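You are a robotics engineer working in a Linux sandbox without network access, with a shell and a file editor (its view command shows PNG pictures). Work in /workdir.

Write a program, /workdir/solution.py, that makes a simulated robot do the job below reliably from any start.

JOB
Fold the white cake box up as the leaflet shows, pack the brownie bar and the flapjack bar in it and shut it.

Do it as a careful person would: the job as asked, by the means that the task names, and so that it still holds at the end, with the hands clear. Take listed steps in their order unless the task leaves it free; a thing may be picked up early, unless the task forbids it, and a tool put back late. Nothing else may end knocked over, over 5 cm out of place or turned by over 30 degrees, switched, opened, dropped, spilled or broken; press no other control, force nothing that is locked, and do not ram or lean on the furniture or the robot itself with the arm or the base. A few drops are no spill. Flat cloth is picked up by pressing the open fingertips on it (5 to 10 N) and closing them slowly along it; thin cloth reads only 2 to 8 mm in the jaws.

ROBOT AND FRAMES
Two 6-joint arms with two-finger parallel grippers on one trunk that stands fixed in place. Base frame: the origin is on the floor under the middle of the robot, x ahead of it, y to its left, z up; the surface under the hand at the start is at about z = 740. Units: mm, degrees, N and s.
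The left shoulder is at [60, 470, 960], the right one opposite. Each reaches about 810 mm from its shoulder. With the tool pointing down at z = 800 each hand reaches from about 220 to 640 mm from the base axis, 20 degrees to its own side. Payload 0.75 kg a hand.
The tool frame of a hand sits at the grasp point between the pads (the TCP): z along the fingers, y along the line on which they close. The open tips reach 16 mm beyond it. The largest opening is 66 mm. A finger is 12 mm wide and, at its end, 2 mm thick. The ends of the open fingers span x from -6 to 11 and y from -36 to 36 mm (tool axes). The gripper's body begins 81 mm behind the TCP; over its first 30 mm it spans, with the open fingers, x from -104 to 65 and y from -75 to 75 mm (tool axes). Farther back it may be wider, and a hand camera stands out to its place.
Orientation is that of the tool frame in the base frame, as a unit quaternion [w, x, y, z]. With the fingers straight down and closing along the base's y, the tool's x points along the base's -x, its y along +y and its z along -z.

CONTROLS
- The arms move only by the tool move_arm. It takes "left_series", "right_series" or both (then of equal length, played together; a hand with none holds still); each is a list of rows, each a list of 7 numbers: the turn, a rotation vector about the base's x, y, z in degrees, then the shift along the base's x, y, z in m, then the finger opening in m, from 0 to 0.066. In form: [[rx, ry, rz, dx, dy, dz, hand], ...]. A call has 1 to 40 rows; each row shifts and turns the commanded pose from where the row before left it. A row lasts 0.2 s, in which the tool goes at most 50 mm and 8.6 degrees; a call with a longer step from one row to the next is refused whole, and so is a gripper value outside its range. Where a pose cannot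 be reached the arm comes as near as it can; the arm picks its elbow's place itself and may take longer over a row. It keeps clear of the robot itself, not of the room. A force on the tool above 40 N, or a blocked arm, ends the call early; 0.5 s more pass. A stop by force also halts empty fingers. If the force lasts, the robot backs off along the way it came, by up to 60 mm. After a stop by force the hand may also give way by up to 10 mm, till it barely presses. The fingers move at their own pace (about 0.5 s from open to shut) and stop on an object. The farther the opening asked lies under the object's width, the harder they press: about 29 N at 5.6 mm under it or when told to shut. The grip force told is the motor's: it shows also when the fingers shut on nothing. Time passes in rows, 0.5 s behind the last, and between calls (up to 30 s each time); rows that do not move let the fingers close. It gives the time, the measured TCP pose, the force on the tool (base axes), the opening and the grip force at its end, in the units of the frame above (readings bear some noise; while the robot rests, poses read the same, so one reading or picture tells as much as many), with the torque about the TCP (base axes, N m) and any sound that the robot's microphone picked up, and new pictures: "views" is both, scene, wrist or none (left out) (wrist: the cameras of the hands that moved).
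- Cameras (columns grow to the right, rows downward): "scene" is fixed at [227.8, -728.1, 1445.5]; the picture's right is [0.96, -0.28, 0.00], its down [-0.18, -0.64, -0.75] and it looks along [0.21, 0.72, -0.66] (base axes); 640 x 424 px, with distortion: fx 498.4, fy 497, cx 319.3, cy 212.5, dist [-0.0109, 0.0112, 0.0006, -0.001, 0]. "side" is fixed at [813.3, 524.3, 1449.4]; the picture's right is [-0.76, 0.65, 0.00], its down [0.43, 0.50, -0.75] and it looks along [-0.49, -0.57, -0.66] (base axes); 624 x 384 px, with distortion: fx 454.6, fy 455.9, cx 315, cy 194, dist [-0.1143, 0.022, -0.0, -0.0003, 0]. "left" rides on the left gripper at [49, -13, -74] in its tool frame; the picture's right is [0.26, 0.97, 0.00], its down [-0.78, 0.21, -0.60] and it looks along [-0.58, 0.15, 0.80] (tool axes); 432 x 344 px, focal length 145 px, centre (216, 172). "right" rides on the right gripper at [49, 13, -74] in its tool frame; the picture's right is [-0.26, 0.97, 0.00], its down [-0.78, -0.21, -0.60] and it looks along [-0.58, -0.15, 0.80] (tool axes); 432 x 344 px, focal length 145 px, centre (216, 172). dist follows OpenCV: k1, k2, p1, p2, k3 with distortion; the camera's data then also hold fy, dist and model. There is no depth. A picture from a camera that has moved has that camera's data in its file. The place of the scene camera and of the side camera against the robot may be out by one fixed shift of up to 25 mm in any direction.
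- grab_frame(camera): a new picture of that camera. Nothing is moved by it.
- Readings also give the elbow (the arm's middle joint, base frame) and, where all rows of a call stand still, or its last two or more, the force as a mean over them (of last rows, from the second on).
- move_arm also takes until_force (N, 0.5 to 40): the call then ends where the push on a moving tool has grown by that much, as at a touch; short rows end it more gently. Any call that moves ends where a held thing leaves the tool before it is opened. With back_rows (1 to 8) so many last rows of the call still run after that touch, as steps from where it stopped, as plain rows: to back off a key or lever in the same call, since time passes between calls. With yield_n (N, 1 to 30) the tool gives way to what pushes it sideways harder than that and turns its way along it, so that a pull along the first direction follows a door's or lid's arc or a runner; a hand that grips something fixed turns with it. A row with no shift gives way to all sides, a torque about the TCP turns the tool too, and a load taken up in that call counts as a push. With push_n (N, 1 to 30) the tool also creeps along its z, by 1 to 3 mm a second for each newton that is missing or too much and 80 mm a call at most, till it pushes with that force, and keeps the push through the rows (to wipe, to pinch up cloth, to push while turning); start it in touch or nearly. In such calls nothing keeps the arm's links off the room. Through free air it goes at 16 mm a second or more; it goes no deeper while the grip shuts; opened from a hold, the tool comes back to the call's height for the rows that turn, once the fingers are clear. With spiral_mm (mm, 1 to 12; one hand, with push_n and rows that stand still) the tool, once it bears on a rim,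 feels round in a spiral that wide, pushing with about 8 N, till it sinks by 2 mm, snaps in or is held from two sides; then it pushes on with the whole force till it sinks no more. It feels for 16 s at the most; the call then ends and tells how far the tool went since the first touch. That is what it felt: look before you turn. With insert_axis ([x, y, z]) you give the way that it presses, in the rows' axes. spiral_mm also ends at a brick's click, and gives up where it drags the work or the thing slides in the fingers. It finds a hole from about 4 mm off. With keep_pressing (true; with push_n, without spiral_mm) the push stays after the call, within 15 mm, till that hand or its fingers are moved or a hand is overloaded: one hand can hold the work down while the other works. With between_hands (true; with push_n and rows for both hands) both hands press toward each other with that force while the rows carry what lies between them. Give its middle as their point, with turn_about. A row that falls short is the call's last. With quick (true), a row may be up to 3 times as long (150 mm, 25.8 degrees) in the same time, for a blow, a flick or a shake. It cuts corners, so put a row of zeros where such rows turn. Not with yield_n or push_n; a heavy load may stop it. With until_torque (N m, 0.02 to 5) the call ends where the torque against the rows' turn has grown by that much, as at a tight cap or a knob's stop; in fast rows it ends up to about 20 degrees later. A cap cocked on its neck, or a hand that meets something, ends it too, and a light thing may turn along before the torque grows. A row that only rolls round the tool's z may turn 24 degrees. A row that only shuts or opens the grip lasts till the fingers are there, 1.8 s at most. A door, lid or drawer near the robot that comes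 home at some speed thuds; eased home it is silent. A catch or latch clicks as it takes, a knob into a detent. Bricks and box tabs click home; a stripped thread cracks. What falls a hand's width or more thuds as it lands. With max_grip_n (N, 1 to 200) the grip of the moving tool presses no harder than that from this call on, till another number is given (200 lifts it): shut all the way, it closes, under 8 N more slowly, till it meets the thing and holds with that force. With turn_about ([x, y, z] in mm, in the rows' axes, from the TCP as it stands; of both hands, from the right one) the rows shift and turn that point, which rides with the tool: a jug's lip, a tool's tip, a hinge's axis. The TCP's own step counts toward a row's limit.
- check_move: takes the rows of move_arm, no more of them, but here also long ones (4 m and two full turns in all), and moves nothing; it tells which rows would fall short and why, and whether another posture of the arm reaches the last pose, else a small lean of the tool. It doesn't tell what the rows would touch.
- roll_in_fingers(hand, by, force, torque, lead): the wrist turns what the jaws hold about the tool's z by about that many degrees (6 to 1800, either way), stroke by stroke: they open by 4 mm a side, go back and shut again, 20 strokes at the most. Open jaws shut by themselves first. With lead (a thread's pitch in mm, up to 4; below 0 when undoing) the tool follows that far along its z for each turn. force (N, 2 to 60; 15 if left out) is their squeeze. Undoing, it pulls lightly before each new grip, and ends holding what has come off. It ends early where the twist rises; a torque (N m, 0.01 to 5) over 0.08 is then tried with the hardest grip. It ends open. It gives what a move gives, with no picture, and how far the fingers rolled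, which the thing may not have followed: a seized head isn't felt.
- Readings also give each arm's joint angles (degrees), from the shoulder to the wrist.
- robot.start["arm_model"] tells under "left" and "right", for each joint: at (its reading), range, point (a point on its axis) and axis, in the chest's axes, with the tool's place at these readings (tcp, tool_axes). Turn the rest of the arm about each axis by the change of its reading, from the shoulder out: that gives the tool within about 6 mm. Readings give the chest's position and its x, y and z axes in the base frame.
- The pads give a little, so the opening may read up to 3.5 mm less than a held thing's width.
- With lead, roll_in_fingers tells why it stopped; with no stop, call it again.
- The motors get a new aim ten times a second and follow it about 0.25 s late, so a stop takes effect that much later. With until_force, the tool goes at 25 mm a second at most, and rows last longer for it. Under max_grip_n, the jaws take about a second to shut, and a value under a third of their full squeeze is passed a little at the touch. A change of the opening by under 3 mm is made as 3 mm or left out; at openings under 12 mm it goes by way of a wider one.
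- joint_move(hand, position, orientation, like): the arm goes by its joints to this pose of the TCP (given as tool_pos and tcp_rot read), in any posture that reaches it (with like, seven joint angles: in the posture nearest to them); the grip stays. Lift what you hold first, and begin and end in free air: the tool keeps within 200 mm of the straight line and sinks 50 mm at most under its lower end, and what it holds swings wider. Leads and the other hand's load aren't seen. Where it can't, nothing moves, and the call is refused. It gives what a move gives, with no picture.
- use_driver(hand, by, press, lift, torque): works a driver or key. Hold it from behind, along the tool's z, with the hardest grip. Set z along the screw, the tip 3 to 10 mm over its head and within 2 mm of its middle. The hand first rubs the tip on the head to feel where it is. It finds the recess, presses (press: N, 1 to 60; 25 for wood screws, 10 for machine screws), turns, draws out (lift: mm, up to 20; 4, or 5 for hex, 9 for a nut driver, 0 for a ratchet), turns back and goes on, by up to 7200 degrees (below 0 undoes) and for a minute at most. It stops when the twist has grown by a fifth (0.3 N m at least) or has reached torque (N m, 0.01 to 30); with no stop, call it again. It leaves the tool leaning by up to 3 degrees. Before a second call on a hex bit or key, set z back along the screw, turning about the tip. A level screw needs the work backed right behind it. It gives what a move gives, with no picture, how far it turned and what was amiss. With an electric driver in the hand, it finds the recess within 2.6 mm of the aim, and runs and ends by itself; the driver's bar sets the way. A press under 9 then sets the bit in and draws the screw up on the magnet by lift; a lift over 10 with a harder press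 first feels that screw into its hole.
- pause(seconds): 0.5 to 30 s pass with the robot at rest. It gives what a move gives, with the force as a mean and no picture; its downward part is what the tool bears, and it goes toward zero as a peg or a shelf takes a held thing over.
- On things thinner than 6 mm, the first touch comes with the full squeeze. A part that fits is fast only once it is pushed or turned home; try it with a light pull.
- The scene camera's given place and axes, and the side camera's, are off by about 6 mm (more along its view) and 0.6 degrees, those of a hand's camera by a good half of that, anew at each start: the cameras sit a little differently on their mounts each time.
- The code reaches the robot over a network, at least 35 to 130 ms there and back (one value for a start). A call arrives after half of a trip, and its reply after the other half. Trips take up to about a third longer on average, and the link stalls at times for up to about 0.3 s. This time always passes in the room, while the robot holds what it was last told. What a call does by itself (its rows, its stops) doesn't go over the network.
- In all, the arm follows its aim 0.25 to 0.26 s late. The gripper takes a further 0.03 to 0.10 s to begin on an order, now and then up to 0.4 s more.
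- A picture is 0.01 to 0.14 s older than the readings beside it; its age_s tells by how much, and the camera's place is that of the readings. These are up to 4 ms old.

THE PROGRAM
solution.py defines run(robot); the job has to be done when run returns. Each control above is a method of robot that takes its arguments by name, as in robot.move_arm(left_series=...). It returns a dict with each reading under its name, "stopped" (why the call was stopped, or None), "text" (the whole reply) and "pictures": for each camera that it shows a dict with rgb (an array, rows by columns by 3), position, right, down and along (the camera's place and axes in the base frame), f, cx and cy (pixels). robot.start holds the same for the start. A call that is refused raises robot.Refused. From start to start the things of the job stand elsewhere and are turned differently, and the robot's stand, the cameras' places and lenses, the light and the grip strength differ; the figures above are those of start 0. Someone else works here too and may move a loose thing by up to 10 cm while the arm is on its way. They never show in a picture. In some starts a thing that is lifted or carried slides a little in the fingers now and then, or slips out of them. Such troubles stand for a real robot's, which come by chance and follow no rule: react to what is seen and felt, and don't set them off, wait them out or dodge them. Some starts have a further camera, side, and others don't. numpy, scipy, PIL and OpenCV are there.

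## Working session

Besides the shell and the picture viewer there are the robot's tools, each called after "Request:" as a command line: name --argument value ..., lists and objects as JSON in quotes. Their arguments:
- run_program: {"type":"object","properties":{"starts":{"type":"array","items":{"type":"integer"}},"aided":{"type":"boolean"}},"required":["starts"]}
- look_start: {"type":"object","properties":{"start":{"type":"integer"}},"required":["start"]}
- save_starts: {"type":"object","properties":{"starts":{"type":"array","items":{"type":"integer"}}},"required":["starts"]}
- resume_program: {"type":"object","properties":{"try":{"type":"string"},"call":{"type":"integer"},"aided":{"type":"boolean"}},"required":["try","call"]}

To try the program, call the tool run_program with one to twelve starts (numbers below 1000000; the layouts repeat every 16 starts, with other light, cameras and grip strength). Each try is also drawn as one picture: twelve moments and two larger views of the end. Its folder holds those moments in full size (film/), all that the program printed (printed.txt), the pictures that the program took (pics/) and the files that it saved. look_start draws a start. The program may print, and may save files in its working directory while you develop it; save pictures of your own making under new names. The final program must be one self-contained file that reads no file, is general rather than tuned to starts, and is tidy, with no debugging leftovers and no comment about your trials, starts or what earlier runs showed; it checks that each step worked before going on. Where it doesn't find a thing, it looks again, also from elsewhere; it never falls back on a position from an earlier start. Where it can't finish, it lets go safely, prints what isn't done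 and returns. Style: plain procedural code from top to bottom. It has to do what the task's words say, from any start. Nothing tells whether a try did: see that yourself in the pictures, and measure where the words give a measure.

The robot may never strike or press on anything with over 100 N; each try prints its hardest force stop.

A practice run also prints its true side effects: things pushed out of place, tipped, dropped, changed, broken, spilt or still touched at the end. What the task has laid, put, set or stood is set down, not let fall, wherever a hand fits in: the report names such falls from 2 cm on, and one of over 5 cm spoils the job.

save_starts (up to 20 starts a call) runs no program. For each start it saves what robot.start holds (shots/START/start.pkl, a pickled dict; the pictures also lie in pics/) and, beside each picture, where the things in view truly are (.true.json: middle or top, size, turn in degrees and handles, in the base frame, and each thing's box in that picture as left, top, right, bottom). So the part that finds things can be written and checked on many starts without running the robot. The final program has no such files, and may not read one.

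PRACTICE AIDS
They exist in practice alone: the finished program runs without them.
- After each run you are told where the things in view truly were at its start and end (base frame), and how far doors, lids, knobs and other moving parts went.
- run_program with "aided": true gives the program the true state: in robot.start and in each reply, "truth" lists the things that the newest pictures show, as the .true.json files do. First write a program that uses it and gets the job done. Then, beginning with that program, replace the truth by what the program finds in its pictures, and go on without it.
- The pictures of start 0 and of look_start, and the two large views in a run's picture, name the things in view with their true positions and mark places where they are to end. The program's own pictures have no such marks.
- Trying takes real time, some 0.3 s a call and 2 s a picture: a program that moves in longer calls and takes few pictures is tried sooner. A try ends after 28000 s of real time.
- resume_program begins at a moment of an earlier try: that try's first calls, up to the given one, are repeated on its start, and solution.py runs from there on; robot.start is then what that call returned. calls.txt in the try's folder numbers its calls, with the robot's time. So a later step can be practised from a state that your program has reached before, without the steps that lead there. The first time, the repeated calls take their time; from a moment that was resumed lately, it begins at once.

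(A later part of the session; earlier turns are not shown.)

View /workdir/v/end.png

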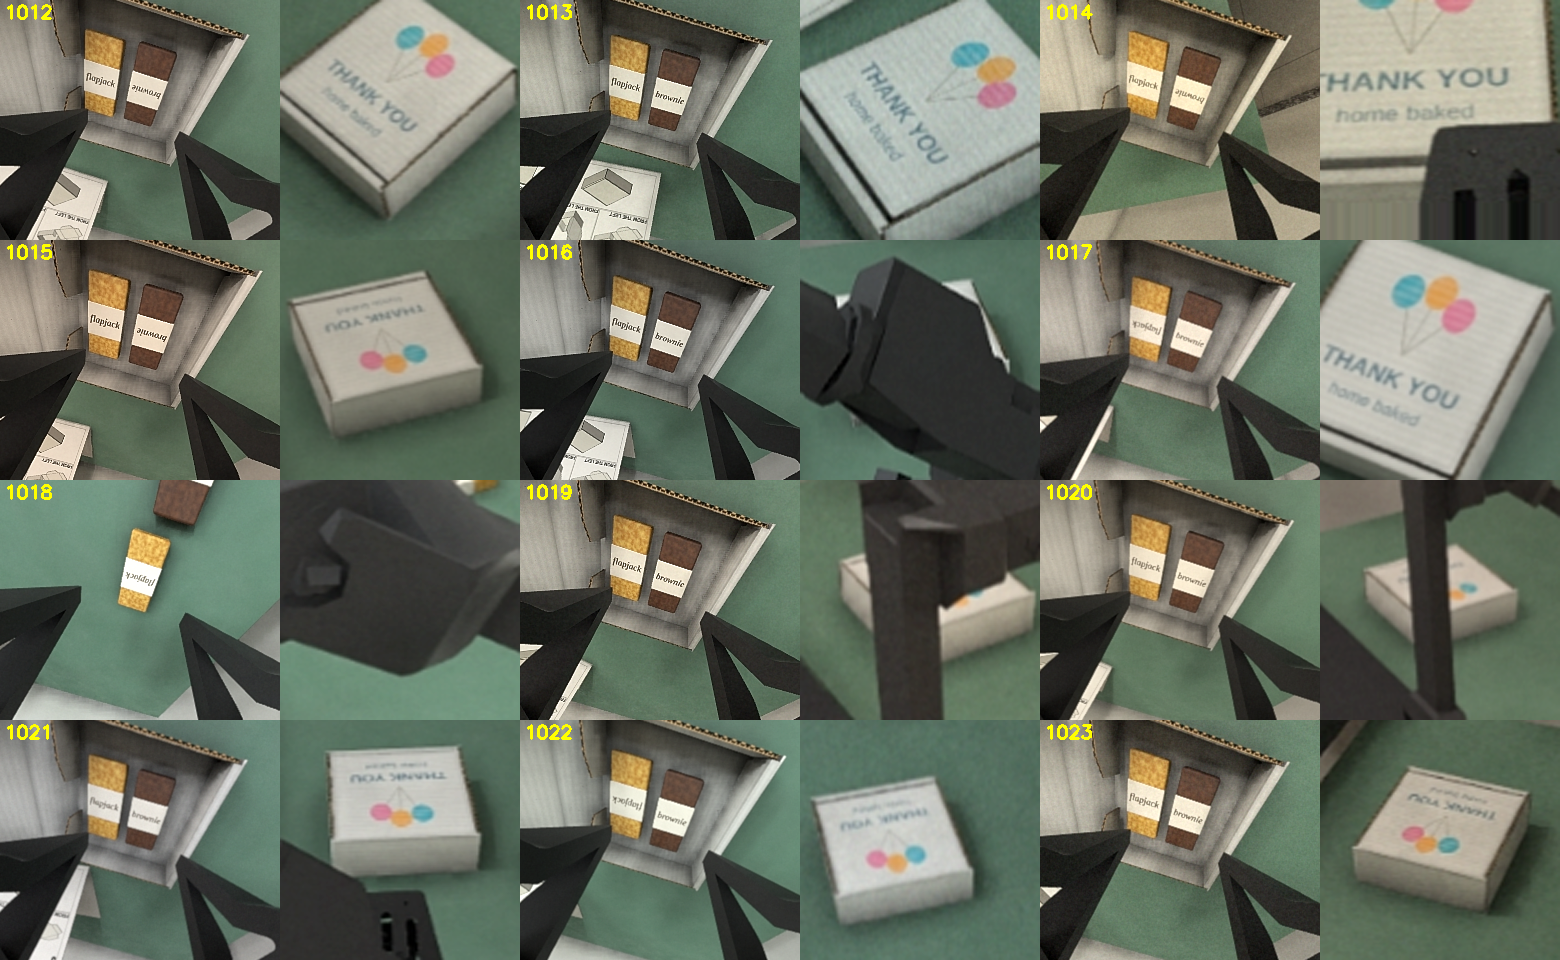

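```bash
cd /workdir; ls runs/151_start1018 runs/151_start1018/film; cat runs/151_start1018/printed.txt | head -60; sed -n 195,240p runs/151_start1018/calls.txt; ls runs/151_start1018/pics | grep png | sed -n 100,260p | tr '\n' ' '
```

```text
runs/151_start1018:
calls.txt
film
film.png
pics
printed.txt
solution.py

runs/151_start1018/film:
00_0s.png
01_61s.png
02_96s.png
03_140s.png
04_199s.png
05_289s.png
06_340s.png
07_409s.png
08_457s.png
09_510s.png
10_543s.png
11_586s.png
Cut short in fold_ear: stopped in row 15 (right hand): the force on the tool passed its limit at 48 N (the readings are from after the stop); the commanded pose is now the measured one
Cut short in fold_ear: the box isn't where it was
Cut short in fold_ear: the left hand can't reach [412. -19. 755.]
Cut short in fold_ear: the left hand can't reach [ 205. -189.  861.]
Cut short in fold_ear: the left hand can't reach [ 204. -188.  861.]
Cut short in fold_ear: the left hand can't reach [ 204. -189.  861.]
Cut short in fold_ear: the left hand can't reach [ 170. -176.  861.]
Cut short in fold_ear: the left hand can't reach [ 162. -173.  861.]
Cut short in fold_ear: the left hand can't reach [ 132. -152.  861.]
Cut short in fold_ear: the left hand can't reach [ 145. -175.  861.]
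Cut short in fold_ear: the left hand can't reach [ 146. -173.  861.]
Cut short in fold_ear: the left hand can't reach [ 146. -173.  861.]
Not done: folding its ears in, raising its front wall, locking its inner wall, raising its back wall, folding the lid's wings and flap, packing the brownie bar, packing the flapjack bar, shutting the box.
195 440.7 s move_arm
196 443.1 s move_arm
197 449.4 s move_arm
198 449.4 s grab_frame
199 449.5 s grab_frame
200 449.6 s grab_frame
201 451.6 s move_arm
202 456.8 s move_arm
203 456.9 s grab_frame
204 457.0 s grab_frame
205 457.1 s grab_frame
206 458.4 s move_arm
207 459.4 s move_arm
208 461.0 s move_arm
209 462.4 s move_arm
210 463.8 s move_arm
211 465.2 s move_arm
212 466.6 s move_arm
213 467.6 s move_arm
214 469.0 s move_arm
215 470.0 s move_arm
216 472.4 s move_arm
217 477.0 s move_arm
218 477.1 s grab_frame
219 477.2 s grab_frame
220 477.2 s grab_frame
221 479.2 s move_arm
222 480.6 s move_arm
223 481.6 s move_arm
224 483.0 s move_arm
225 484.0 s move_arm
226 486.4 s move_arm
227 488.0 s move_arm
228 488.1 s grab_frame
229 488.2 s grab_frame
230 488.2 s grab_frame
231 490.2 s move_arm
232 491.6 s move_arm
233 492.6 s move_arm
234 494.0 s move_arm
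235 495.0 s move_arm
236 497.4 s move_arm
237 499.0 s move_arm
238 499.1 s grab_frame
239 499.2 s grab_frame
240 499.3 s grab_frame
202_right.png 205_scene.png 206_left.png 207_right.png 216_scene.png 217_left.png 218_right.png 220_scene.png 221_left.png 222_right.png 229_scene.png 230_left.png 231_right.png 234_scene.png 235_left.png 236_right.png 249_scene.png 250_left.png 251_right.png 259_scene.png 260_left.png 261_right.png 269_scene.png 270_left.png 271_right.png 279_scene.png 280_left.png 281_right.png 289_scene.png 290_left.png 291_right.png 299_scene.png 300_left.png 301_right.png 309_scene.png 310_left.png 311_right.png 319_scene.png 320_left.png 321_right.png 329_scene.png 330_left.png 331_right.png 339_scene.png 340_left.png 341_right.png 
```

```bash
cd /workdir; cat src/1core.py
```

```text
"""Fold the white cake box, pack the brownie bar and the flapjack bar in it, and shut it."""

import contextlib
import itertools

import numpy as np
import cv2
from scipy.ndimage import map_coordinates
from scipy.spatial.transform import Rotation

# ---------------------------------------------------------------- geometry

HANDS = ("left", "right")
TABLE = 740.0
DOWN, ALONG_X, ALONG_Y = np.array([0, 0, -1.0]), np.array([1.0, 0, 0]), np.array([0, 1.0, 0])
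TIP = np.array([3.5, 0.0, 16.0])            # middle of the shut fingers' edge, tool frame
JOINTS = [0, 1, 3, 4, 5, 6]                 # the readings list a fixed joint too
STIFFNESS = np.array([200.0, 260, 230, 70, 150, 70])    # N m per radian at each joint
state = {}


class Failed(Exception):
    """A step could not be carried through."""


class Slipped(Failed):
    """A move ended because something left the fingers."""


def unit(v):
    v = np.asarray(v, float)
    return v / np.linalg.norm(v)


def turn(rotvec):
    return cv2.Rodrigues(np.asarray(rotvec, float))[0]


def rotvec(R):
    return Rotation.from_matrix(R).as_rotvec()


def frame(z, y):
    """Tool axes with the fingers along z, closing as nearly along y as can be."""
    z = unit(z)
    y = unit(y - z * np.dot(y, z))
    return np.column_stack([np.cross(y, z), y, z])


def read_pose(reply, hand):
    w, x, y, z = reply[hand + "_tcp_rot"]
    return np.array(reply[hand + "_tool_pos"], float), Rotation.from_quat([x, y, z, w]).as_matrix()


# ---------------------------------------------------------------- arm model

def forward(arm, q):
    """TCP, tool axes, joint points and joint axes at the joint angles q."""
    R, t, points, axes = np.eye(3), np.zeros(3), np.empty((6, 3)), np.empty((6, 3))
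    for i in range(6):
        points[i], axes[i] = R @ arm["point"][i] + t, R @ arm["axis"][i]
        R = R @ turn(arm["axis"][i] * (q[i] - arm["at"][i]))
        t = points[i] - R @ arm["point"][i]
    return R @ arm["tcp"] + t, R @ arm["axes"], points, axes


def inverse(arm, p, R, q):
    """Joint angles near q for a pose, and the distance that is left."""
    q, (low, high) = q.copy(), arm["range"].T
    for _ in range(40):
        p0, R0, points, axes = forward(arm, q)
        error = np.concatenate([p - p0, 200 * cv2.Rodrigues(R @ R0.T)[0].ravel()])
        if np.abs(error).max() < 0.01:
            break
        J = np.vstack([np.cross(axes, p0 - points).T, 200 * axes.T])
        while True:     # joints at the end of their range are left out, one by one
            step = np.linalg.solve(J.T @ J + np.eye(6), J.T @ error)
            blocked = np.abs(step) * np.where(step < 0, q <= low, q >= high)
            if blocked.max() < 1e-9:
                break
            J[:, blocked.argmax()] = 0
        q = np.clip(q + step * min(1, 0.4 / (np.abs(step).max() + 1e-12)), low, high)
    return q, np.linalg.norm(error)


def gravity(arm, q):
    """Rough torque of the arm's own weight at each joint, N m."""
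    p, R, points, axes = forward(arm, q)
    masses = ((1, 0.8, 0.3 * points[1] + 0.7 * points[2]), (2, 0.32, (points[2] + points[3]) / 2),
              (3, 0.41, 0.3 * points[3] + 0.7 * points[4]), (4, 0.12, (points[4] + points[5]) / 2),
              (5, 0.6, p + R @ [-20, 0, -105]))
    torque = np.zeros(6)
    for last, mass, at in masses:
        lever = at - points[:last + 1]
        torque[:last + 1] += 0.00981 * mass * (axes[:last + 1, 1] * lever[:, 0] - axes[:last + 1, 0] * lever[:, 1])
    return torque


def true_pose(arm, q, cal=None):
    """Where the TCP really is at the joint readings q.  cal: joint zeros, tilt and shift of the foot, camera mount."""
    cal = arm["cal"] if cal is None else cal
    p, R = forward(arm, q + np.radians(cal[:6]))[:2]
    tilt, foot = turn(np.radians(cal[6:9])), arm["point"][1]
    return foot + tilt @ (p - foot) + cal[9:12], tilt @ R


def joints_for(arm, p, R, q):
    """Joint readings at which the TCP really has this pose."""
    cal = arm["cal"]
    tilt, foot, zero = turn(np.radians(cal[6:9])), arm["point"][1], np.radians(cal[:6])
    q, left = inverse(arm, foot + tilt.T @ (p - foot - cal[9:12]), tilt.T @ R, q + zero)
    return q - zero, left


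def take_readings(reply):
    state["clicks"] += str(reply.get("heard")).count("click")
    for hand in HANDS:
        arm = state[hand]
        if hand + "_tool_pos" in reply:
            q = np.radians(np.array(reply[hand + "_joint angles"])[JOINTS])
            p, R = read_pose(reply, hand)
            for _ in range(2):
                p0, R0, points, axes = forward(arm, q)
                J = np.vstack([np.cross(axes, p0 - points).T, 80 * axes.T])
                q = q + np.linalg.solve(J.T @ J + 1500 * np.eye(6), J.T @ np.r_[p - p0, 80 * rotvec(R @ R0.T)])
            arm.update(q=q, width=reply[hand + "_width"], force=np.array(reply[hand + "_wrist_force"], float))
    return reply


def set_up(robot):
    state.clear()
    state.update(robot=robot, part=None, folds={}, tilts={}, clicks=0, attempt=0, firmness=1.0)
    start = robot.start
    chest = np.array([0, 0, round(start["chest position"][2])])
    for hand in HANDS:
        model = start["arm_model"][hand]
        state[hand] = {
            "at": np.radians(np.array(model["at"])[JOINTS]),
            "range": np.radians(np.array(model["range"])[JOINTS]),
            "point": np.array(model["point"])[JOINTS] + chest,
            "axis": np.array([unit(a) for a in np.array(model["axis"])[JOINTS]]),
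            "tcp": np.array(model["tcp"]) + chest,
            "axes": Rotation.from_matrix(np.array(model["tool_axes"]).T).as_matrix(),
            "cal": np.zeros(18),
            "lead": np.zeros((2, 6)),
            "astray": False,
            "opening": float(start[hand + "_width"])}
        state[hand]["range"][2, 0] = 0.35       # the elbow is never quite stretched
    take_readings(start)
    for hand in HANDS:
        take_as_idle(state[hand])


# ---------------------------------------------------------------- motion

def dead_band(arm, q):
    """How far the command has to lead each joint to move it down (row 0) and up (row 1)."""
    torque = gravity(arm, q)
    sag = -torque * [0, 0.21, 0.12, 0.5, 0.1, 0]
    friction = np.array([0.18, 0.45 + 0.1 * abs(torque[1]), 0.55, 0.2, 0.27, 0.25])
    return np.radians([sag - friction, sag + friction]) + arm["lead"]


def take_as_idle(arm):
    """Take the arm's command to be the one that just holds it where it is."""
    arm["lead"] -= arm["lead"].mean(0)
    arm.update(aim=arm["q"] + dead_band(arm, arm["q"]).mean(0), goal=true_pose(arm, arm["q"]), push=np.zeros(3))


def interpolate(hand, way, step, degrees):
    """Short steps from the hand's last goal through waypoints (position, axes, opening[, force of the fingertips])."""
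    arm = state[hand]
    (p0, R0), w0, f0, poses = arm["goal"], arm["opening"], arm["push"], []
    for p, R, w, *force in way:
        p, R, w = p0 if p is None else np.asarray(p, float), R0 if R is None else R, w0 if w is None else w
        f = np.asarray(force[0], float) if force else np.zeros(3)
        rv = rotvec(R @ R0.T)
        a, b = p0 + R0 @ TIP, p + R @ TIP
        n = int(max(np.linalg.norm(b - a) / step, np.degrees(np.linalg.norm(rv)) / degrees, np.linalg.norm(f - f0) / 8)) + 1
        for t in np.arange(1, n + 1) / n:
            Rt = turn(rv * t) @ R0
            poses.append((a + t * (b - a) - Rt @ TIP, Rt, w, f0 + t * (f - f0)))
        p0, R0, w0, f0 = p, R, w, f
    return poses


def force_lead(arm, q, force):
    """How far the command has to lead each joint for the fingertips to push with this force."""
    p, R, points, axes = forward(arm, q)
    return np.cross(axes, p + R @ TIP - points) @ force * state["firmness"] / 1000 / STIFFNESS


def rows_for(hand, poses):
    """move_arm rows that lead the joints through the poses, with their friction fed forward."""
    arm = state[hand]
    q, at, aim, rows = arm["q"], arm["q"].copy(), arm["aim"].copy(), []
    p0, R0 = forward(arm, aim)[:2]
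    way, push = np.zeros(6), arm["push"]
    for p, R, w, force in poses:
        q, left = joints_for(arm, p, R, q)
        if left > 3 + 0.4 * max(0, (p + R @ TIP)[2] - TABLE - 20):
            raise Failed("the %s hand can't reach %s" % (hand, np.round(p)))
        band = dead_band(arm, q) + force_lead(arm, q, force)
        moved = np.abs(q - at) > np.radians([0.04, 0.05, 0.08, 0.15, 0.1, 0.2])
        urged = np.where(moved, q - at, force_lead(arm, q, force - push))
        driven = np.abs(urged) > 0.0006
        way = np.where(driven, np.sign(urged), way)
        at, push = np.where(moved, q, at), force
        aim = np.where(driven, q + np.where(way > 0, band[1], band[0]), np.clip(aim, at + band[0], at + band[1]))
        p1, R1 = forward(arm, aim)[:2]
        rv = np.degrees(rotvec(R1 @ R0.T))
        n = int(max(np.linalg.norm(p1 - p0) / 48, np.linalg.norm(rv) / 8.4)) + 1
        rows += [[*(rv / n).tolist(), *((p1 - p0) / n / 1000).tolist(), min(66.0, max(0.0, float(w))) / 1000]] * n
        p0, R0 = p1, R1
    return rows, {"aim": aim, "wanted": q, "way": way, "goal": poses[-1][:2], "opening": poses[-1][2],
                  "push": poses[-1][3]}


def send(series, **options):
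    """Play rows.  A stop leaves both arms idle where they are; what follows it presses less firmly."""
    reply = take_readings(state["robot"].move_arm(**{hand + "_series": rows for hand, rows in series.items()}, **options))
    if reply["stopped"] or "out of reach" in reply["text"]:
        for hand in HANDS:
            take_as_idle(state[hand])
            state[hand]["astray"] = True
        why = reply["stopped"] or "a row was out of reach"
        if "left the tool" in why:
            raise Slipped(why)
        state["firmness"] = max(0.5, state["firmness"] - 0.15)
        raise Failed(why)
    return reply


def move(left=None, right=None, step=25.0, degrees=6.0, free=True, views=None, **options):
    """Move the hands through their waypoints; in free air the friction estimate learns from the result."""
    series, plans = {}, {}
    for hand, way in (("left", left), ("right", right)):
        if way is not None:
            way = [way] if isinstance(way, tuple) else way
            series[hand], plans[hand] = rows_for(hand, interpolate(hand, way, step, degrees))
    count = max(len(rows) for rows in series.values()) + 1
    for rows in series.values():
        rows += [[0.0] * 6 + [rows[-1][6]]] * (count - len(rows))
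    for first in range(0, count, 40):
        if views and first + 40 >= count:
            options["views"] = views
        reply = send({hand: rows[first:first + 40] for hand, rows in series.items()}, **options)
    for hand, plan in plans.items():
        arm = state[hand]
        arm.update(plan)
        if free and arm["astray"]:
            arm["aim"], arm["astray"] = arm["aim"] + arm["q"] - plan["wanted"], False
        elif free:
            miss = np.clip(plan["wanted"] - arm["q"], -0.03, 0.03)
            arm["lead"] += miss * np.where(plan["way"] == [[-1], [1]], 0.8, 0.4) * (plan["way"] != 0)
    return reply


def shift_aim(hand, aim, push):
    """Take the command to these joint angles while the fingertips rest on something."""
    arm = state[hand]
    (p0, R0), (p1, R1) = forward(arm, arm["aim"])[:2], forward(arm, aim)[:2]
    row = [*(np.degrees(rotvec(R1 @ R0.T)) / 4).tolist(), *((p1 - p0) / 4000).tolist(), float(arm["opening"]) / 1000]
    send({hand: [row] * 4})
    arm.update(aim=aim, goal=true_pose(arm, arm["q"]), push=push)


def bear(hand, force):
    """Let the fingertips push down with this force on what they touch, beyond the joints' friction."""
    arm = state[hand]
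    lead, band = force_lead(arm, arm["q"], force * DOWN), dead_band(arm, arm["q"])
    shift_aim(hand, arm["q"] + lead + band.mean(0) + np.clip(lead / 0.003, -1, 1) * (band[1] - band[0]) / 2, force * DOWN)


def press_down(hand, force=24):
    """Push down till this force is read, friction included; so a push can come close to the force stop and stay under it."""
    arm = state[hand]
    for _ in range(3):
        lacking = (force * DOWN + arm["force"]) * [0.35, 0.35, 0.8]
        shift_aim(hand, arm["aim"] + force_lead(arm, arm["q"], lacking), force * DOWN)


def brush(hand, way, **options):
    """Move along the card that the other hand holds down; go on if the jaws nip it in passing and lose it again."""
    for rest_of_way in (way, way[-1], way[-1], way[-1]):
        with contextlib.suppress(Slipped):
            return move(**{hand: rest_of_way}, free=False, **options)
        press_down(HANDS[hand == "left"])
    raise Failed("the card keeps catching in the jaws")


def grip(hand, opening, force=200):
    """Set the opening and the limit of the squeeze; returns the width reached."""
    state[hand]["opening"] = opening
    return send({hand: [[0.0] * 6 + [opening / 1000]] * 2}, max_grip_n=force)[hand + "_width"]


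def dwell(seconds=7.0):
    """Wait; a crease that is kept bent meanwhile sets."""
    take_readings(state["robot"].pause(seconds=seconds))


def tip_of(hand):
    p, R = true_pose(state[hand], state[hand]["q"])
    return p + R @ TIP


def miss_of(hand):
    p, R = state[hand]["goal"]
    return tip_of(hand) - (p + R @ TIP)


def settle(*hands, within=1.2, tries=4):
    """Repeat the last goal till the fingertips are on it."""
    for _ in range(tries):
        off = [hand for hand in hands if np.linalg.norm(miss_of(hand)) > within]
        if not off:
            break
        move(**{hand: (None, None, None) for hand in off})


def posture(hand, pose):
    """Joint angles for a pose with the wrist bent the usual way, or None if it is out of reach."""
    arm = state[hand]
    for roll in (0.0, 2.0, -2.0):
        q, left = joints_for(arm, *pose[:2], np.array([0.9, 0.4, 1.3, 0.0, 1.0, roll]))
        if left < 0.5 and q[4] > 0.15 and abs(q[3]) < 2.4 and abs(q[5]) < 2.95:
            return q
    return None


def swing(hand, pose, start=None):
    """Waypoints that take the arm to a pose by its joints."""
    arm = state[hand]
    q0 = joints_for(arm, *(start or arm["goal"])[:2], arm["q"])[0]
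    q1 = posture(hand, pose)
    if q1 is None:
        raise Failed("the %s hand can't reach %s" % (hand, np.round(pose[0])))
    count = int(np.abs(q1 - q0).max() / 0.1) + 1
    return [(*true_pose(arm, q0 + (q1 - q0) * (i + 1) / count), pose[2]) for i in range(count)]


def raised(pose, height):
    """The pose with its fingertips at least this high over the table."""
    p, R = pose[:2]
    return p + [0, 0, max(0.0, TABLE + height - (p + R @ TIP)[2])], R, pose[2] if len(pose) > 2 else None


def travel(hand, pose, height=110.0, **options):
    """Go up to a safe height, across, and down to the pose."""
    up = raised(state[hand]["goal"], height)
    return move(**{hand: [up] + swing(hand, raised(pose, height), up) + [pose]}, step=35, degrees=8, **options)
```

```bash
cd /workdir; cat src/4fold.py
```

```text
# ---------------------------------------------------------------- flaps

# For each flap: the point of its crease at which it is lifted, and its length from there.
FLAPS = {("side", -1): ((-81.5, -55), 53.5), ("side", 1): ((81.5, -55), 53.5), "inner": ((0, 146.3), 52.5),
         ("wing", -1): ((-77.1, -245), 45.3), ("wing", 1): ((77.1, -245), 45.3), "flap": ((0, -303), 44.9)}


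def hold(hand, along, lean=0.65):
    """Keep the card down with the shut fingertips, at this place on its middle line."""
    if state[hand]["push"].any() and np.linalg.norm(tip_of(hand) - to_base(state["box"], (0, along, 0))) < 20:
        return
    z, y = ((0.1, -lean, -1), -ALONG_X) if hand == "left" else ((0, lean, -1), ALONG_X)
    let_go(hand)
    travel(hand, at((0, along, 16), z, y))
    locate_box()
    move(**{hand: at((0, along, 16), z, y)})
    settle(hand, within=2, tries=1)
    move(**{hand: at((0, along, 2), z, y)}, step=4, free=False)
    press_down(hand)


def lift_flap(name):
    """Pin the card beside a crease with one fingertip, take the flat flap's edge on the other pad, and tip the hand.

    The hand lands with its weight on the outer tip, which slides along the table to the edge as the tilt is eased."""
    (hinge, length), outward, shift = FLAPS[name], PANELS[name][1], np.zeros(3)
    hand, pin, angle = ("left", 4.5, 33.5) if name == "inner" else ("right", min(12.0, 61 - length), 36.5)
    y, wide = ALONG_Y if outward[1] else -ALONG_X, length + pin + 5
    tilt = state["tilts"].get(name, 2.35 + 0.1 * pin + 0.15 * outward[0])
    # The joints' friction adds to the press at a near flap and takes from it at a far one.
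    light, firm = 18 + 4 * outward[0], 25 + 5 * outward[0]

    def fingers(tipped, height, opening, press=0.0, width=None):
        z = DOWN + np.tan(np.radians(tipped)) * outward
        p, R, _ = at([*hinge, height] - pin * outward, z, y, width or opening, -np.sign(outward @ y))
        return p + shift, R, opening, press * DOWN

    def pinch(tipped, press, opening=length - 8):
        return fingers(tipped, 2, opening, press, length + pin * np.cos(np.radians(tipped)))

    def inner_tip():
        return from_base(state["box"], tip_of(hand)) @ outward - state[hand]["width"] / 2

    if hand == "right":
        rest("left")
    travel(hand, fingers(-tilt, 25, wide), 70)
    locate_box()
    move(**{hand: fingers(-tilt, 14, wide)})
    for _ in range(4):
        settle(hand)
        move(**{hand: [fingers(-tilt, 2, wide), fingers(-tilt, 2, wide, light)]}, step=4, free=False)
        off = (miss_of(hand) + shift) * [1, 1, 0]
        if abs(off @ place_of(state["box"])[1] @ outward) < 2:
            break
        shift -= 0.8 * off
        move(**{hand: [fingers(-tilt, 3, wide), fingers(-tilt, 14, wide)]}, step=4, free=False)
    else:
        return False
    landed = inner_tip()
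    move(**{hand: [pinch(a - tilt, light) for a in (0, 0, *np.linspace(0, 1.6, 14))]}, free=False, max_grip_n=6)
    skidded = inner_tip() - landed > pin / 2 + 2
    tipping = [pinch(a, light) for a in (-1, 0, 1, 2.5)] + [pinch(a, firm) for a in np.linspace(4, angle, 10)]
    squeeze = move(**{hand: tipping}, free=False, max_grip_n=9)[hand + "_grip_force"]
    with contextlib.suppress(Slipped):
        bear(hand, 8)
    easing = [pinch(angle, 8, state[hand]["width"] + 3), fingers(angle, 3, wide - 4, 4), fingers(angle, 10, wide)]
    move(**{hand: easing}, step=8, free=False, max_grip_n=200)
    move(**{hand: fingers(angle / 2, 70, 66)}, step=15)
    state["folds"][name] = 17 if squeeze > 3 else 5
    if squeeze > 3 or locate_box(name) > 10:
        return True
    state["tilts"][name] = np.clip(tilt + (-0.5 if skidded else 0.4), 1.5, 5.0)
    return False


def pad_by(hinge, outward, y, opening=66, tilt=5.0):
    """Waypoints for the pad of an open hand beside a flap: by distance outward from its hinge, height and push."""
    def pad(distance, height, push=(0, 0)):
        z = DOWN - np.tan(np.radians(tilt)) * outward
        pose = at([*hinge, height] + distance * outward, z, y, opening, np.sign(outward @ y))
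        return *pose, place_of(state["box"])[1] @ (push[0] * outward - push[1] * DOWN)

    return pad


def fold_over(pad, length, angle, push):
    """Catch the lifted edge of a flap on the right pad, lead it over to an angle and let the crease set there."""
    def over(a, force):
        c, s = np.cos(np.radians(a)), np.sin(np.radians(a))
        return pad((length - 9) * c + 1.5 * s, 1.5 + (length - 9) * s - 1.5 * c, (-force * s, force * c))

    travel("right", pad(length + 8, 14), 75)
    move(right=[pad(length + 8, 1), pad(length - 2, 1)], step=8, free=False)
    arc = [over(a, max(0, a - 70) / 18) for a in (10, 25, 45, 70, 90, 105, 125, 140) if a < angle - 8]
    move(right=arc + [over(angle - 8, push)], step=5, free=False)
    dwell(2)
    move(right=over(angle, push), step=2, free=False)
    dwell()
    move(right=[over(angle - 20, 0), over(angle - 55, 0), pad(35, length + 15)], step=10)


def fold_flap(name):
    """Bend a side or a lid wing so far that it springs back to square.

    The lid's flap is bent less: its spring against the front wall is what keeps the lid shut."""
    (hinge, length), outward = FLAPS[name], PANELS[name][1]
    enough = 55 if name == "flap" else 80
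    if locate_box(name) < enough:
        if state["folds"][name] < 12 and state["attempt"] and not lift_flap(name):
            return False
        if name == "flap":
            hold("left", -185, 0.55)
            fold_over(pad_by(hinge, outward, ALONG_Y, 25, 35), length, 115, 3)
        elif name[0] == "wing":
            hold("left", -185, 0.55)
            fold_over(pad_by((hinge[0], -268), outward, ALONG_X), length, 152 - 3 * outward[0], 7)
        else:
            hold("left", 35)
            fold_over(pad_by(hinge, outward, ALONG_X), length, 158, 7)
            state["folds"].update({("ear", name[1], end): -32 for end in (-1, 1)})
        locate_box(name)
    return state["folds"][name] >= enough


# ---------------------------------------------------------------- ears

def fold_ear(side, end):
    """Sweep an ear round with the inner finger, well past square, while the outer finger backs the side wall."""
    def fingers(inner, outer, along, height, lean=0.8):
        z = (-0.012 * max(0, inner - 105) * (side < 0), -lean * end, -1)
        return at((side * (inner + outer) / 2, end * (83.2 + along), height), z, -end * ALONG_X, outer - inner)

    def sweep(a, outer=0, lean=0.8):
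        across, along = 45 * np.sin(np.radians(a)), 45 * np.cos(np.radians(a))
        inner = 82.7 - across + 1.5 * np.sign(along)
        return fingers(inner, max(inner, outer), along + 7, 13 + across * (0.12 if a <= 90 else 0.08), lean)

    hand, name = "left" if end > 0 else "right", ("ear", side, end)
    hold(*(("right", -25) if end > 0 else ("left", 100)))
    travel(hand, fingers(130, 130, 95, 45), 90)
    locate_box()
    move(**{hand: [fingers(130, 130, 72, 15), fingers(130, 130, 46, 13)]}, step=10)
    to_square = [sweep(-10), sweep(10), sweep(30, 70), sweep(50, 92), sweep(70, 99), sweep(88, 99, 0.55)]
    beyond = [sweep(a, outer, 0.3) for a, outer in ((105, 96), (120, 88), (135, 85), (149 if end > 0 else 157, 85))]
    move(**{hand: to_square}, step=8, free=False)
    brush(hand, beyond, step=6)
    dwell()
    move(**{hand: [fingers(inner, 85, -30, 15, 0.3) for inner in (47, 38, 29, 20, 17, 17)]}, free=False)
    reply = move(**{hand: [fingers(22, 88, -33, 25, 0.3), fingers(24, 90, -30, 75, 0.3)]}, step=15, views="wrist")
    state["folds"][name] = read_ear(views_in(reply)[0], name)
    return state["folds"][name] >= 80 - 2 * state["attempt"]


# ---------------------------------------------------------------- the front wall

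ROLLING_X = 40      # the left hand rolls the wall off its middle, which leaves the right hand room on its top


def jaws(lower, upper, x=0, press=0):
    """Waypoint of the left hand with its two fingertips at these (Y, Z) of the box frame."""
    across = np.subtract(lower, upper)
    pose = at((x, *np.add(lower, upper) / 2), (0, across[1], -across[0]), (0, *across), np.linalg.norm(across))
    return *pose, press * DOWN


def raise_front():
    """Get a finger under the inner wall's lifted edge and lead the front wall up against the ears."""
    if locate_box("front") < 20:
        hold("right", -25)
        if state["attempt"] and not lift_flap("inner"):
            return False
        pad = pad_by((0, 86.7), ALONG_Y, ALONG_Y, 52, 45)
        travel("left", pad(125, 35), 70)
        move(left=pad(122, 6), step=10, free=False)
        move(left=[pad(103, 4), pad(99, 14)], step=6, free=False)
        arc = ((93, 25), (90, 40), (88, 55), (88, 70), (88, 85), (88, 95))
        move(left=[pad(r * np.cos(np.radians(a)), r * np.sin(np.radians(a))) for r, a in arc], step=10, free=False)
        dwell(3)
        move(left=[pad(40, 85), pad(90, 90), pad(125, 90)], step=15)
        locate_box("front")
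    return state["folds"]["front"] >= 20


def astride(y, height, tilt=0, opening=0):
    """Waypoint of the left fingers on both sides of the rolled wall."""
    return at((ROLLING_X, y, height), (0, np.tan(np.radians(tilt)), -1), ALONG_Y, opening)


def pinch_wall():
    """Squeeze the inner wall flat against the front wall."""
    for _ in range(6):
        grip("left", 0)
        move(left=astride(82, 15, -2), degrees=2, free=False)
        if state["left"]["width"] < 11:
            break
        grip("left", 45)
        move(left=astride(81, 14, 10, 45), free=False)
    if not 5 < state["left"]["width"] < 11:
        raise Failed("the inner wall doesn't lie against the front wall")


def stroke_down(y):
    """Pinch the wall high up and let the pads slide down it, which drags its tabs into their slots."""
    grip("left", 16, 3)
    move(left=astride(y, 28, 0, 16), step=8, free=False)
    grip("left", 0)
    grip("left", 0, 14)
    move(left=[(*astride(y, 13), 18 * DOWN), (*astride(y, 8), 21 * DOWN)], step=2, free=False)
    bear("left", 6)
    grip("left", 0, 3)


def seat_tabs():
    """Press on the top of the rolled wall with the right hand till its tabs click, and let the creases set so."""
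    def rim(x, y, height, press=0.0):
        z = (0.8, 0.35, -1)
        return *at((x, y, height), z, np.cross(ALONG_Y, z)), press * DOWN

    bear("left", 6)
    let_go("right")
    wall, aside = from_base(state["box"], tip_of("left"))[1], rim(-120, -10, 110)
    travel("right", aside)
    move(right=rim(-62, wall - 3, 70), step=15)
    settle("right", within=1.5)
    move(right=[rim(-62, wall - 3, 57), rim(-62, wall - 3, 55, 20)], step=4, free=False)
    press_down("right", 34)
    grip("left", 0, 3)
    for _ in range(3):
        if state["clicks"] < 2:
            stroke_down(wall)
    grip("left", 25)
    move(left=raised(state["left"]["goal"], 80), step=15)
    dwell()
    let_go("right")
    move(right=aside, step=15)


def roll_front():
    """Stand the front wall up with one finger, roll its top and the inner wall over the ears with the other, and lock it."""
    def rising(angle, opening):
        angle, tilt = np.radians([angle, 48])
        upper = np.array([86.7 + 94 * np.cos(angle), 1.5 + 94 * np.sin(angle)])
        return jaws(upper + opening * np.array([np.cos(tilt), -np.sin(tilt)]), upper, ROLLING_X)

    if state["attempt"] and locate_box("front", "top", "inner") < 70:
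        state["clicks"] = 0
    hold("right", -25)
    if state["attempt"] and state["folds"]["top"] + state["folds"]["inner"] > 58:
        # The wall leans out with its top already hooked over, so the lower finger keeps low and close to it.
        travel("left", jaws((160, 32), (133, 90), ROLLING_X), 80)
        path = [(108, 32, 83, 90), (87, 40, 64, 92), (86, 40, 55, 72), (86, 36, 49, 56), (87, 29, 47, 37)]
    else:
        travel("left", jaws((205.1, 69.9), (205, 70), ROLLING_X), 70)
        move(left=jaws((185.1, 54.9), (185, 55), ROLLING_X), step=15)
        move(left=[rising(35, 0.1), rising(55, 15), rising(70, 35), rising(85, 55)], step=10, free=False)
        path = [(110, 55, 68, 95), (98, 46, 52, 85), (95, 38, 42, 70), (94, 32, 39, 53), (94, 26, 44, 34)]
    for tips in path + [(92, 24, 50, 29), (91, 22, 56, 25), (91, 19, 63, 21), (90, 16, 70, 17)]:
        brush("left", [jaws(tips[:2], tips[2:], ROLLING_X)], step=6, degrees=4)
    brush("left", [(*astride(y, 14), 5 * DOWN) for y in (80, 82)], step=6, degrees=5, max_grip_n=4)
    state["folds"].update(front=90, top=90, inner=90)
    pinch_wall()
    seat_tabs()
    rest(*HANDS)
    rolled = locate_box("front", "top", "inner") > 78 and state["folds"]["top"] + state["folds"]["inner"] > 130
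    return rolled and (state["clicks"] >= 2 or state["attempt"] >= 4)


# ---------------------------------------------------------------- sliding the half-folded box

def on_front(height, opening=0.0, tipped=0.0):
    """Waypoint of the left fingers astride the front wall, with the box tipped over its front edge."""
    R = turn([-np.radians(tipped), 0, 0])
    return at([0, 88.2, 0] + R @ [0, -4.8, height], R @ DOWN, ALONG_Y, opening)


def take_front(height, force):
    """Grip the rolled front wall with the left hand."""
    travel("left", on_front(75, 40), 90)
    locate_box()
    move(left=on_front(75, 40))
    settle("left", within=2)
    move(left=on_front(height, 40), step=10)
    if not 5 < grip("left", 0, force) < 13:
        raise Failed("the front wall isn't between the fingers")


def shift_box(place):
    """Take the box by its rolled front wall and slide it to a place."""
    take_front(30, 15)
    state["box"] = place.copy()
    move(left=on_front(30), step=10, degrees=3)
    settle("left", within=2)
    grip("left", 40)
    move(left=on_front(90, 40), step=15)


def draw_box(place):
    """Slide the box to a place with a hand that holds it down."""
    hand, along = ("right", -25) if "front" in state["folds"] else ("left", 100)
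    hold(hand, along)
    shift, (p, R) = np.array([*(place - state["box"])[:2], 0]), state[hand]["goal"]
    shift, force = shift + 6 * unit(shift), 8 * unit(shift) + 20 * DOWN     # the card trails the command
    move(**{hand: [(p, R, None, force), (p + shift, R, None, force), (p + shift, R, None, 20 * DOWN)]}, step=10, free=False)
    state["box"] = state["box"] + [*(tip_of(hand) - p - R @ TIP)[:2], 0]


def place_box(slack):
    """Bring the box to the place for the present part of the work, unless it lies there or its lid is already over."""
    place, degrees = state[state["part"]], 4 + slack / 2 if state["part"] == "lid" else 90
    if not lies_at(place, 14 + slack, degrees):
        rest(*HANDS)
        if state["part"] != "lid":
            draw_box(place)
        elif "back" not in state["folds"] or locate_box("back", "lid") < 60:
            shift_box(place)
        rest(*HANDS)
        locate_box()
    return lies_at(place, 14 + slack, degrees)


def move_on(part):
    """Go over to the next part of the work, with the bars out of its way."""
    clear_bars()
    state["part"] = part
    return place_box(2 * state["attempt"])


# ---------------------------------------------------------------- the back wall and the lid

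FROM_BEHIND = (0, 1, -1)    # the right fingers' direction when they work on the lid's outside


def on_panel(name, point, **folds):
    """Where a point of the flat blank lies in the box frame with some creases at other angles."""
    origin, axes = folded(BASE, {**state["folds"], **folds})[name]
    return origin + axes @ point - [0, 0, TABLE]


def raise_back():
    """Lead the back wall up to square by the lid's flap, then lay the lid out again for its wings to be folded.

    The back ears are nudged in first: the wall would wedge under one that stood out."""
    def fingers(back, lid, opening, finger):
        point = on_panel("flap", (0, -325, 1.5 + 2.5 * finger), back=back, lid=lid)
        return at(np.maximum(point, [0, -400, 1 + 0.7 * opening * (finger > 0)]), FROM_BEHIND, ALONG_Y, opening, finger)

    def below(y, height):
        return at((0, y, height), FROM_BEHIND, ALONG_Y, 40, -1)

    if state["attempt"] and locate_box("flap") < 10 and not lift_flap("flap"):
        return False
    hold("left", 0)
    nudges = [at((x, y, 28), FROM_BEHIND, ALONG_Y) for x in (-48, 48) for y in (-112, -62, -112)]
    travel("right", nudges[0], 90)
    move(right=nudges, step=10, free=False)
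    travel("right", below(-360, 25), 75)
    move(right=[below(-358, 5), below(-336, 3)], step=8, free=False)
    for back in (4, 10, 20, 30, 40, 50, 60, 70, 80, 90):
        move(right=fingers(back, min(20 + state["attempt"], 0.7 * back), 40, -1), step=12, free=False)
    risen = locate_box("back", "lid") > 70
    way_down = [fingers(70, 12, 40, -1), fingers(55, 8, 40, -1)] + [fingers(a, 0, 40, 1) for a in (45, 35, 25, 15)]
    move(right=way_down, step=25, free=False)
    move(right=[fingers(8, 0, 16, 1), fingers(0, 0, 16, 1)], step=10, free=False)
    state["folds"].update(back=1, lid=0)
    dwell()
    hold("left", -185, 0.55)
    move(right=[below(-330, 2), below(-365, 4), below(-375, 50)], step=15, free=False)
    return risen


def behind_lid(back, lid, along=70.0):
    """Waypoint of the shut right fingertips on the outside of the lid."""
    return at(on_panel("lid", (0, -139.7 - along, -2), back=back, lid=lid), FROM_BEHIND, -ALONG_X)


def stand_lid():
    """Tip the box forward to get a finger under its lid, and set the back wall's crease so that the lid stays up."""
    rest(*HANDS)
    if locate_box("back", "lid") < 28:
        travel("right", at((0, -345, 15), FROM_BEHIND, -ALONG_X), 100)
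        settle("right", within=2)
        take_front(25, 20)
        move(left=[on_front(25, 0, a) for a in (5, 10, 15, 20)], degrees=3, free=False)
        move(right=at((0, -275, 8), FROM_BEHIND, -ALONG_X), step=12, free=False)
        move(left=[on_front(25, 0, a) for a in (15, 10, 5, 0)], degrees=3, free=False)
        for arc in ((15, 25, 35, 45), (55, 65, 75, 85, 92)):
            move(right=[behind_lid(a, min(20, 0.5 * a), 135) for a in arc], step=15, free=False)
        dwell()
        move(right=[behind_lid(a, 8, 135) for a in (75, 60, 45, 30, 20)], step=20, free=False)
        grip("left", 40)
        move(left=on_front(90, 40), right=drawn_back("right"), step=15)
        rest(*HANDS)
        locate_box("back", "lid")
    return state["folds"]["back"] >= 28


def lies_in_box(pose):
    return np.abs(from_base(state["box"], to_base(pose, BAR_OUTLINE))[:, :2]).max() < 88


def pack(name, along):
    """Lay a bar across the box's floor at this place."""
    views = views_in(rest(*HANDS, views="both"))
    locate_box()
    pose = find_bar(name, views)
    if not lies_in_box(pose):
        spot = np.array([*to_base(state["box"], (0, along, 0))[:2], state["box"][2] + 90])
        carry_bar(name, pose, [spot], CARD, 72)
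    score, pose = search_bar(overlook(state["box"]), name, state["box"], CARD)
    return score > 0.4 and lies_in_box(pose)


def lead_lid():
    """With the left fingers on the rim, push the back wall up and the lid over till its flap nears the front wall."""
    def rim(y, height, press=0.0):
        return *at((0, y, height), (0.1, -1, -1), -ALONG_X), press * DOWN

    travel("left", rim(84, 70), 110)
    locate_box()
    move(left=rim(84, 70))
    settle("left", within=2)
    move(left=[rim(84, 58), rim(84, 56, 12)], step=4, free=False)
    travel("right", behind_lid(20, 0, 120), 120)
    move(right=behind_lid(20, 0))
    settle("right", within=2)
    move(right=[behind_lid(a, min(20, 0.3 * a)) for a in (35, 45, 55, 65, 75, 85, 91)], step=20, free=False)
    for arc in ((30, 36), (42, 48), (55, 62)):
        move(right=[behind_lid(91, a) for a in arc], step=8, free=False)
    move(left=[rim(84, 58), rim(90, 62), rim(150, 90), rim(150, 150)], step=12, free=False)


def tuck_flap():
    """With the right fingers behind the box, pinch the flap in over the lid's corner and press the lid home."""
    def corner(lid, flap, gap=0.0):
        return jaws(on_panel("flap", (0, -334, -gap), back=89, lid=lid, flap=flap)[1:],
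                    on_panel("lid", (0, -278, -gap), back=89, lid=lid)[1:])

    def behind(y, height):
        return at((0, y, height), FROM_BEHIND, -ALONG_X)

    p, R, opening, _ = corner(69, 70, 8)
    move(left=swing("left", (p - 25 * R[:, 2], R, opening)), right=behind_lid(91, 65), step=20)
    settle("left", within=1.5)
    move(left=corner(69, 70), step=5, free=False)
    move(right=[behind_lid(91, 55), behind(-104, 72), behind(-102, 36), behind(-91, 36)], step=10, free=False)
    for lid, flap in ((69, 82), (69, 93), (69, 104), (69, 116), (73, 116), (77, 116)):
        move(left=corner(lid, flap), step=3, degrees=3, free=False)
    down = [jaws((82, 62), (46, 84)), jaws((83, 61), (48, 72)), jaws((82.5, 59), (50, 59))]
    move(left=down, step=3, degrees=3, free=False)
    move(left=jaws((82.5, 55), (50, 55), press=12), step=3, free=False)
    dwell()
    move(left=[jaws((82.5, 58), (50, 58)), jaws((82.5, 100), (50, 100))], right=[behind(-105, 40), behind(-130, 80)],
         step=8, free=False)


def is_shut():
    rest(*HANDS)
    return locate_box("back", "lid") + state["folds"]["lid"] > 172


def shut():
    if not is_shut():
        lead_lid()
        tuck_flap()
        state["folds"].update(back=88, lid=92, flap=87)
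        dwell(5)
        return is_shut()
    return True
```

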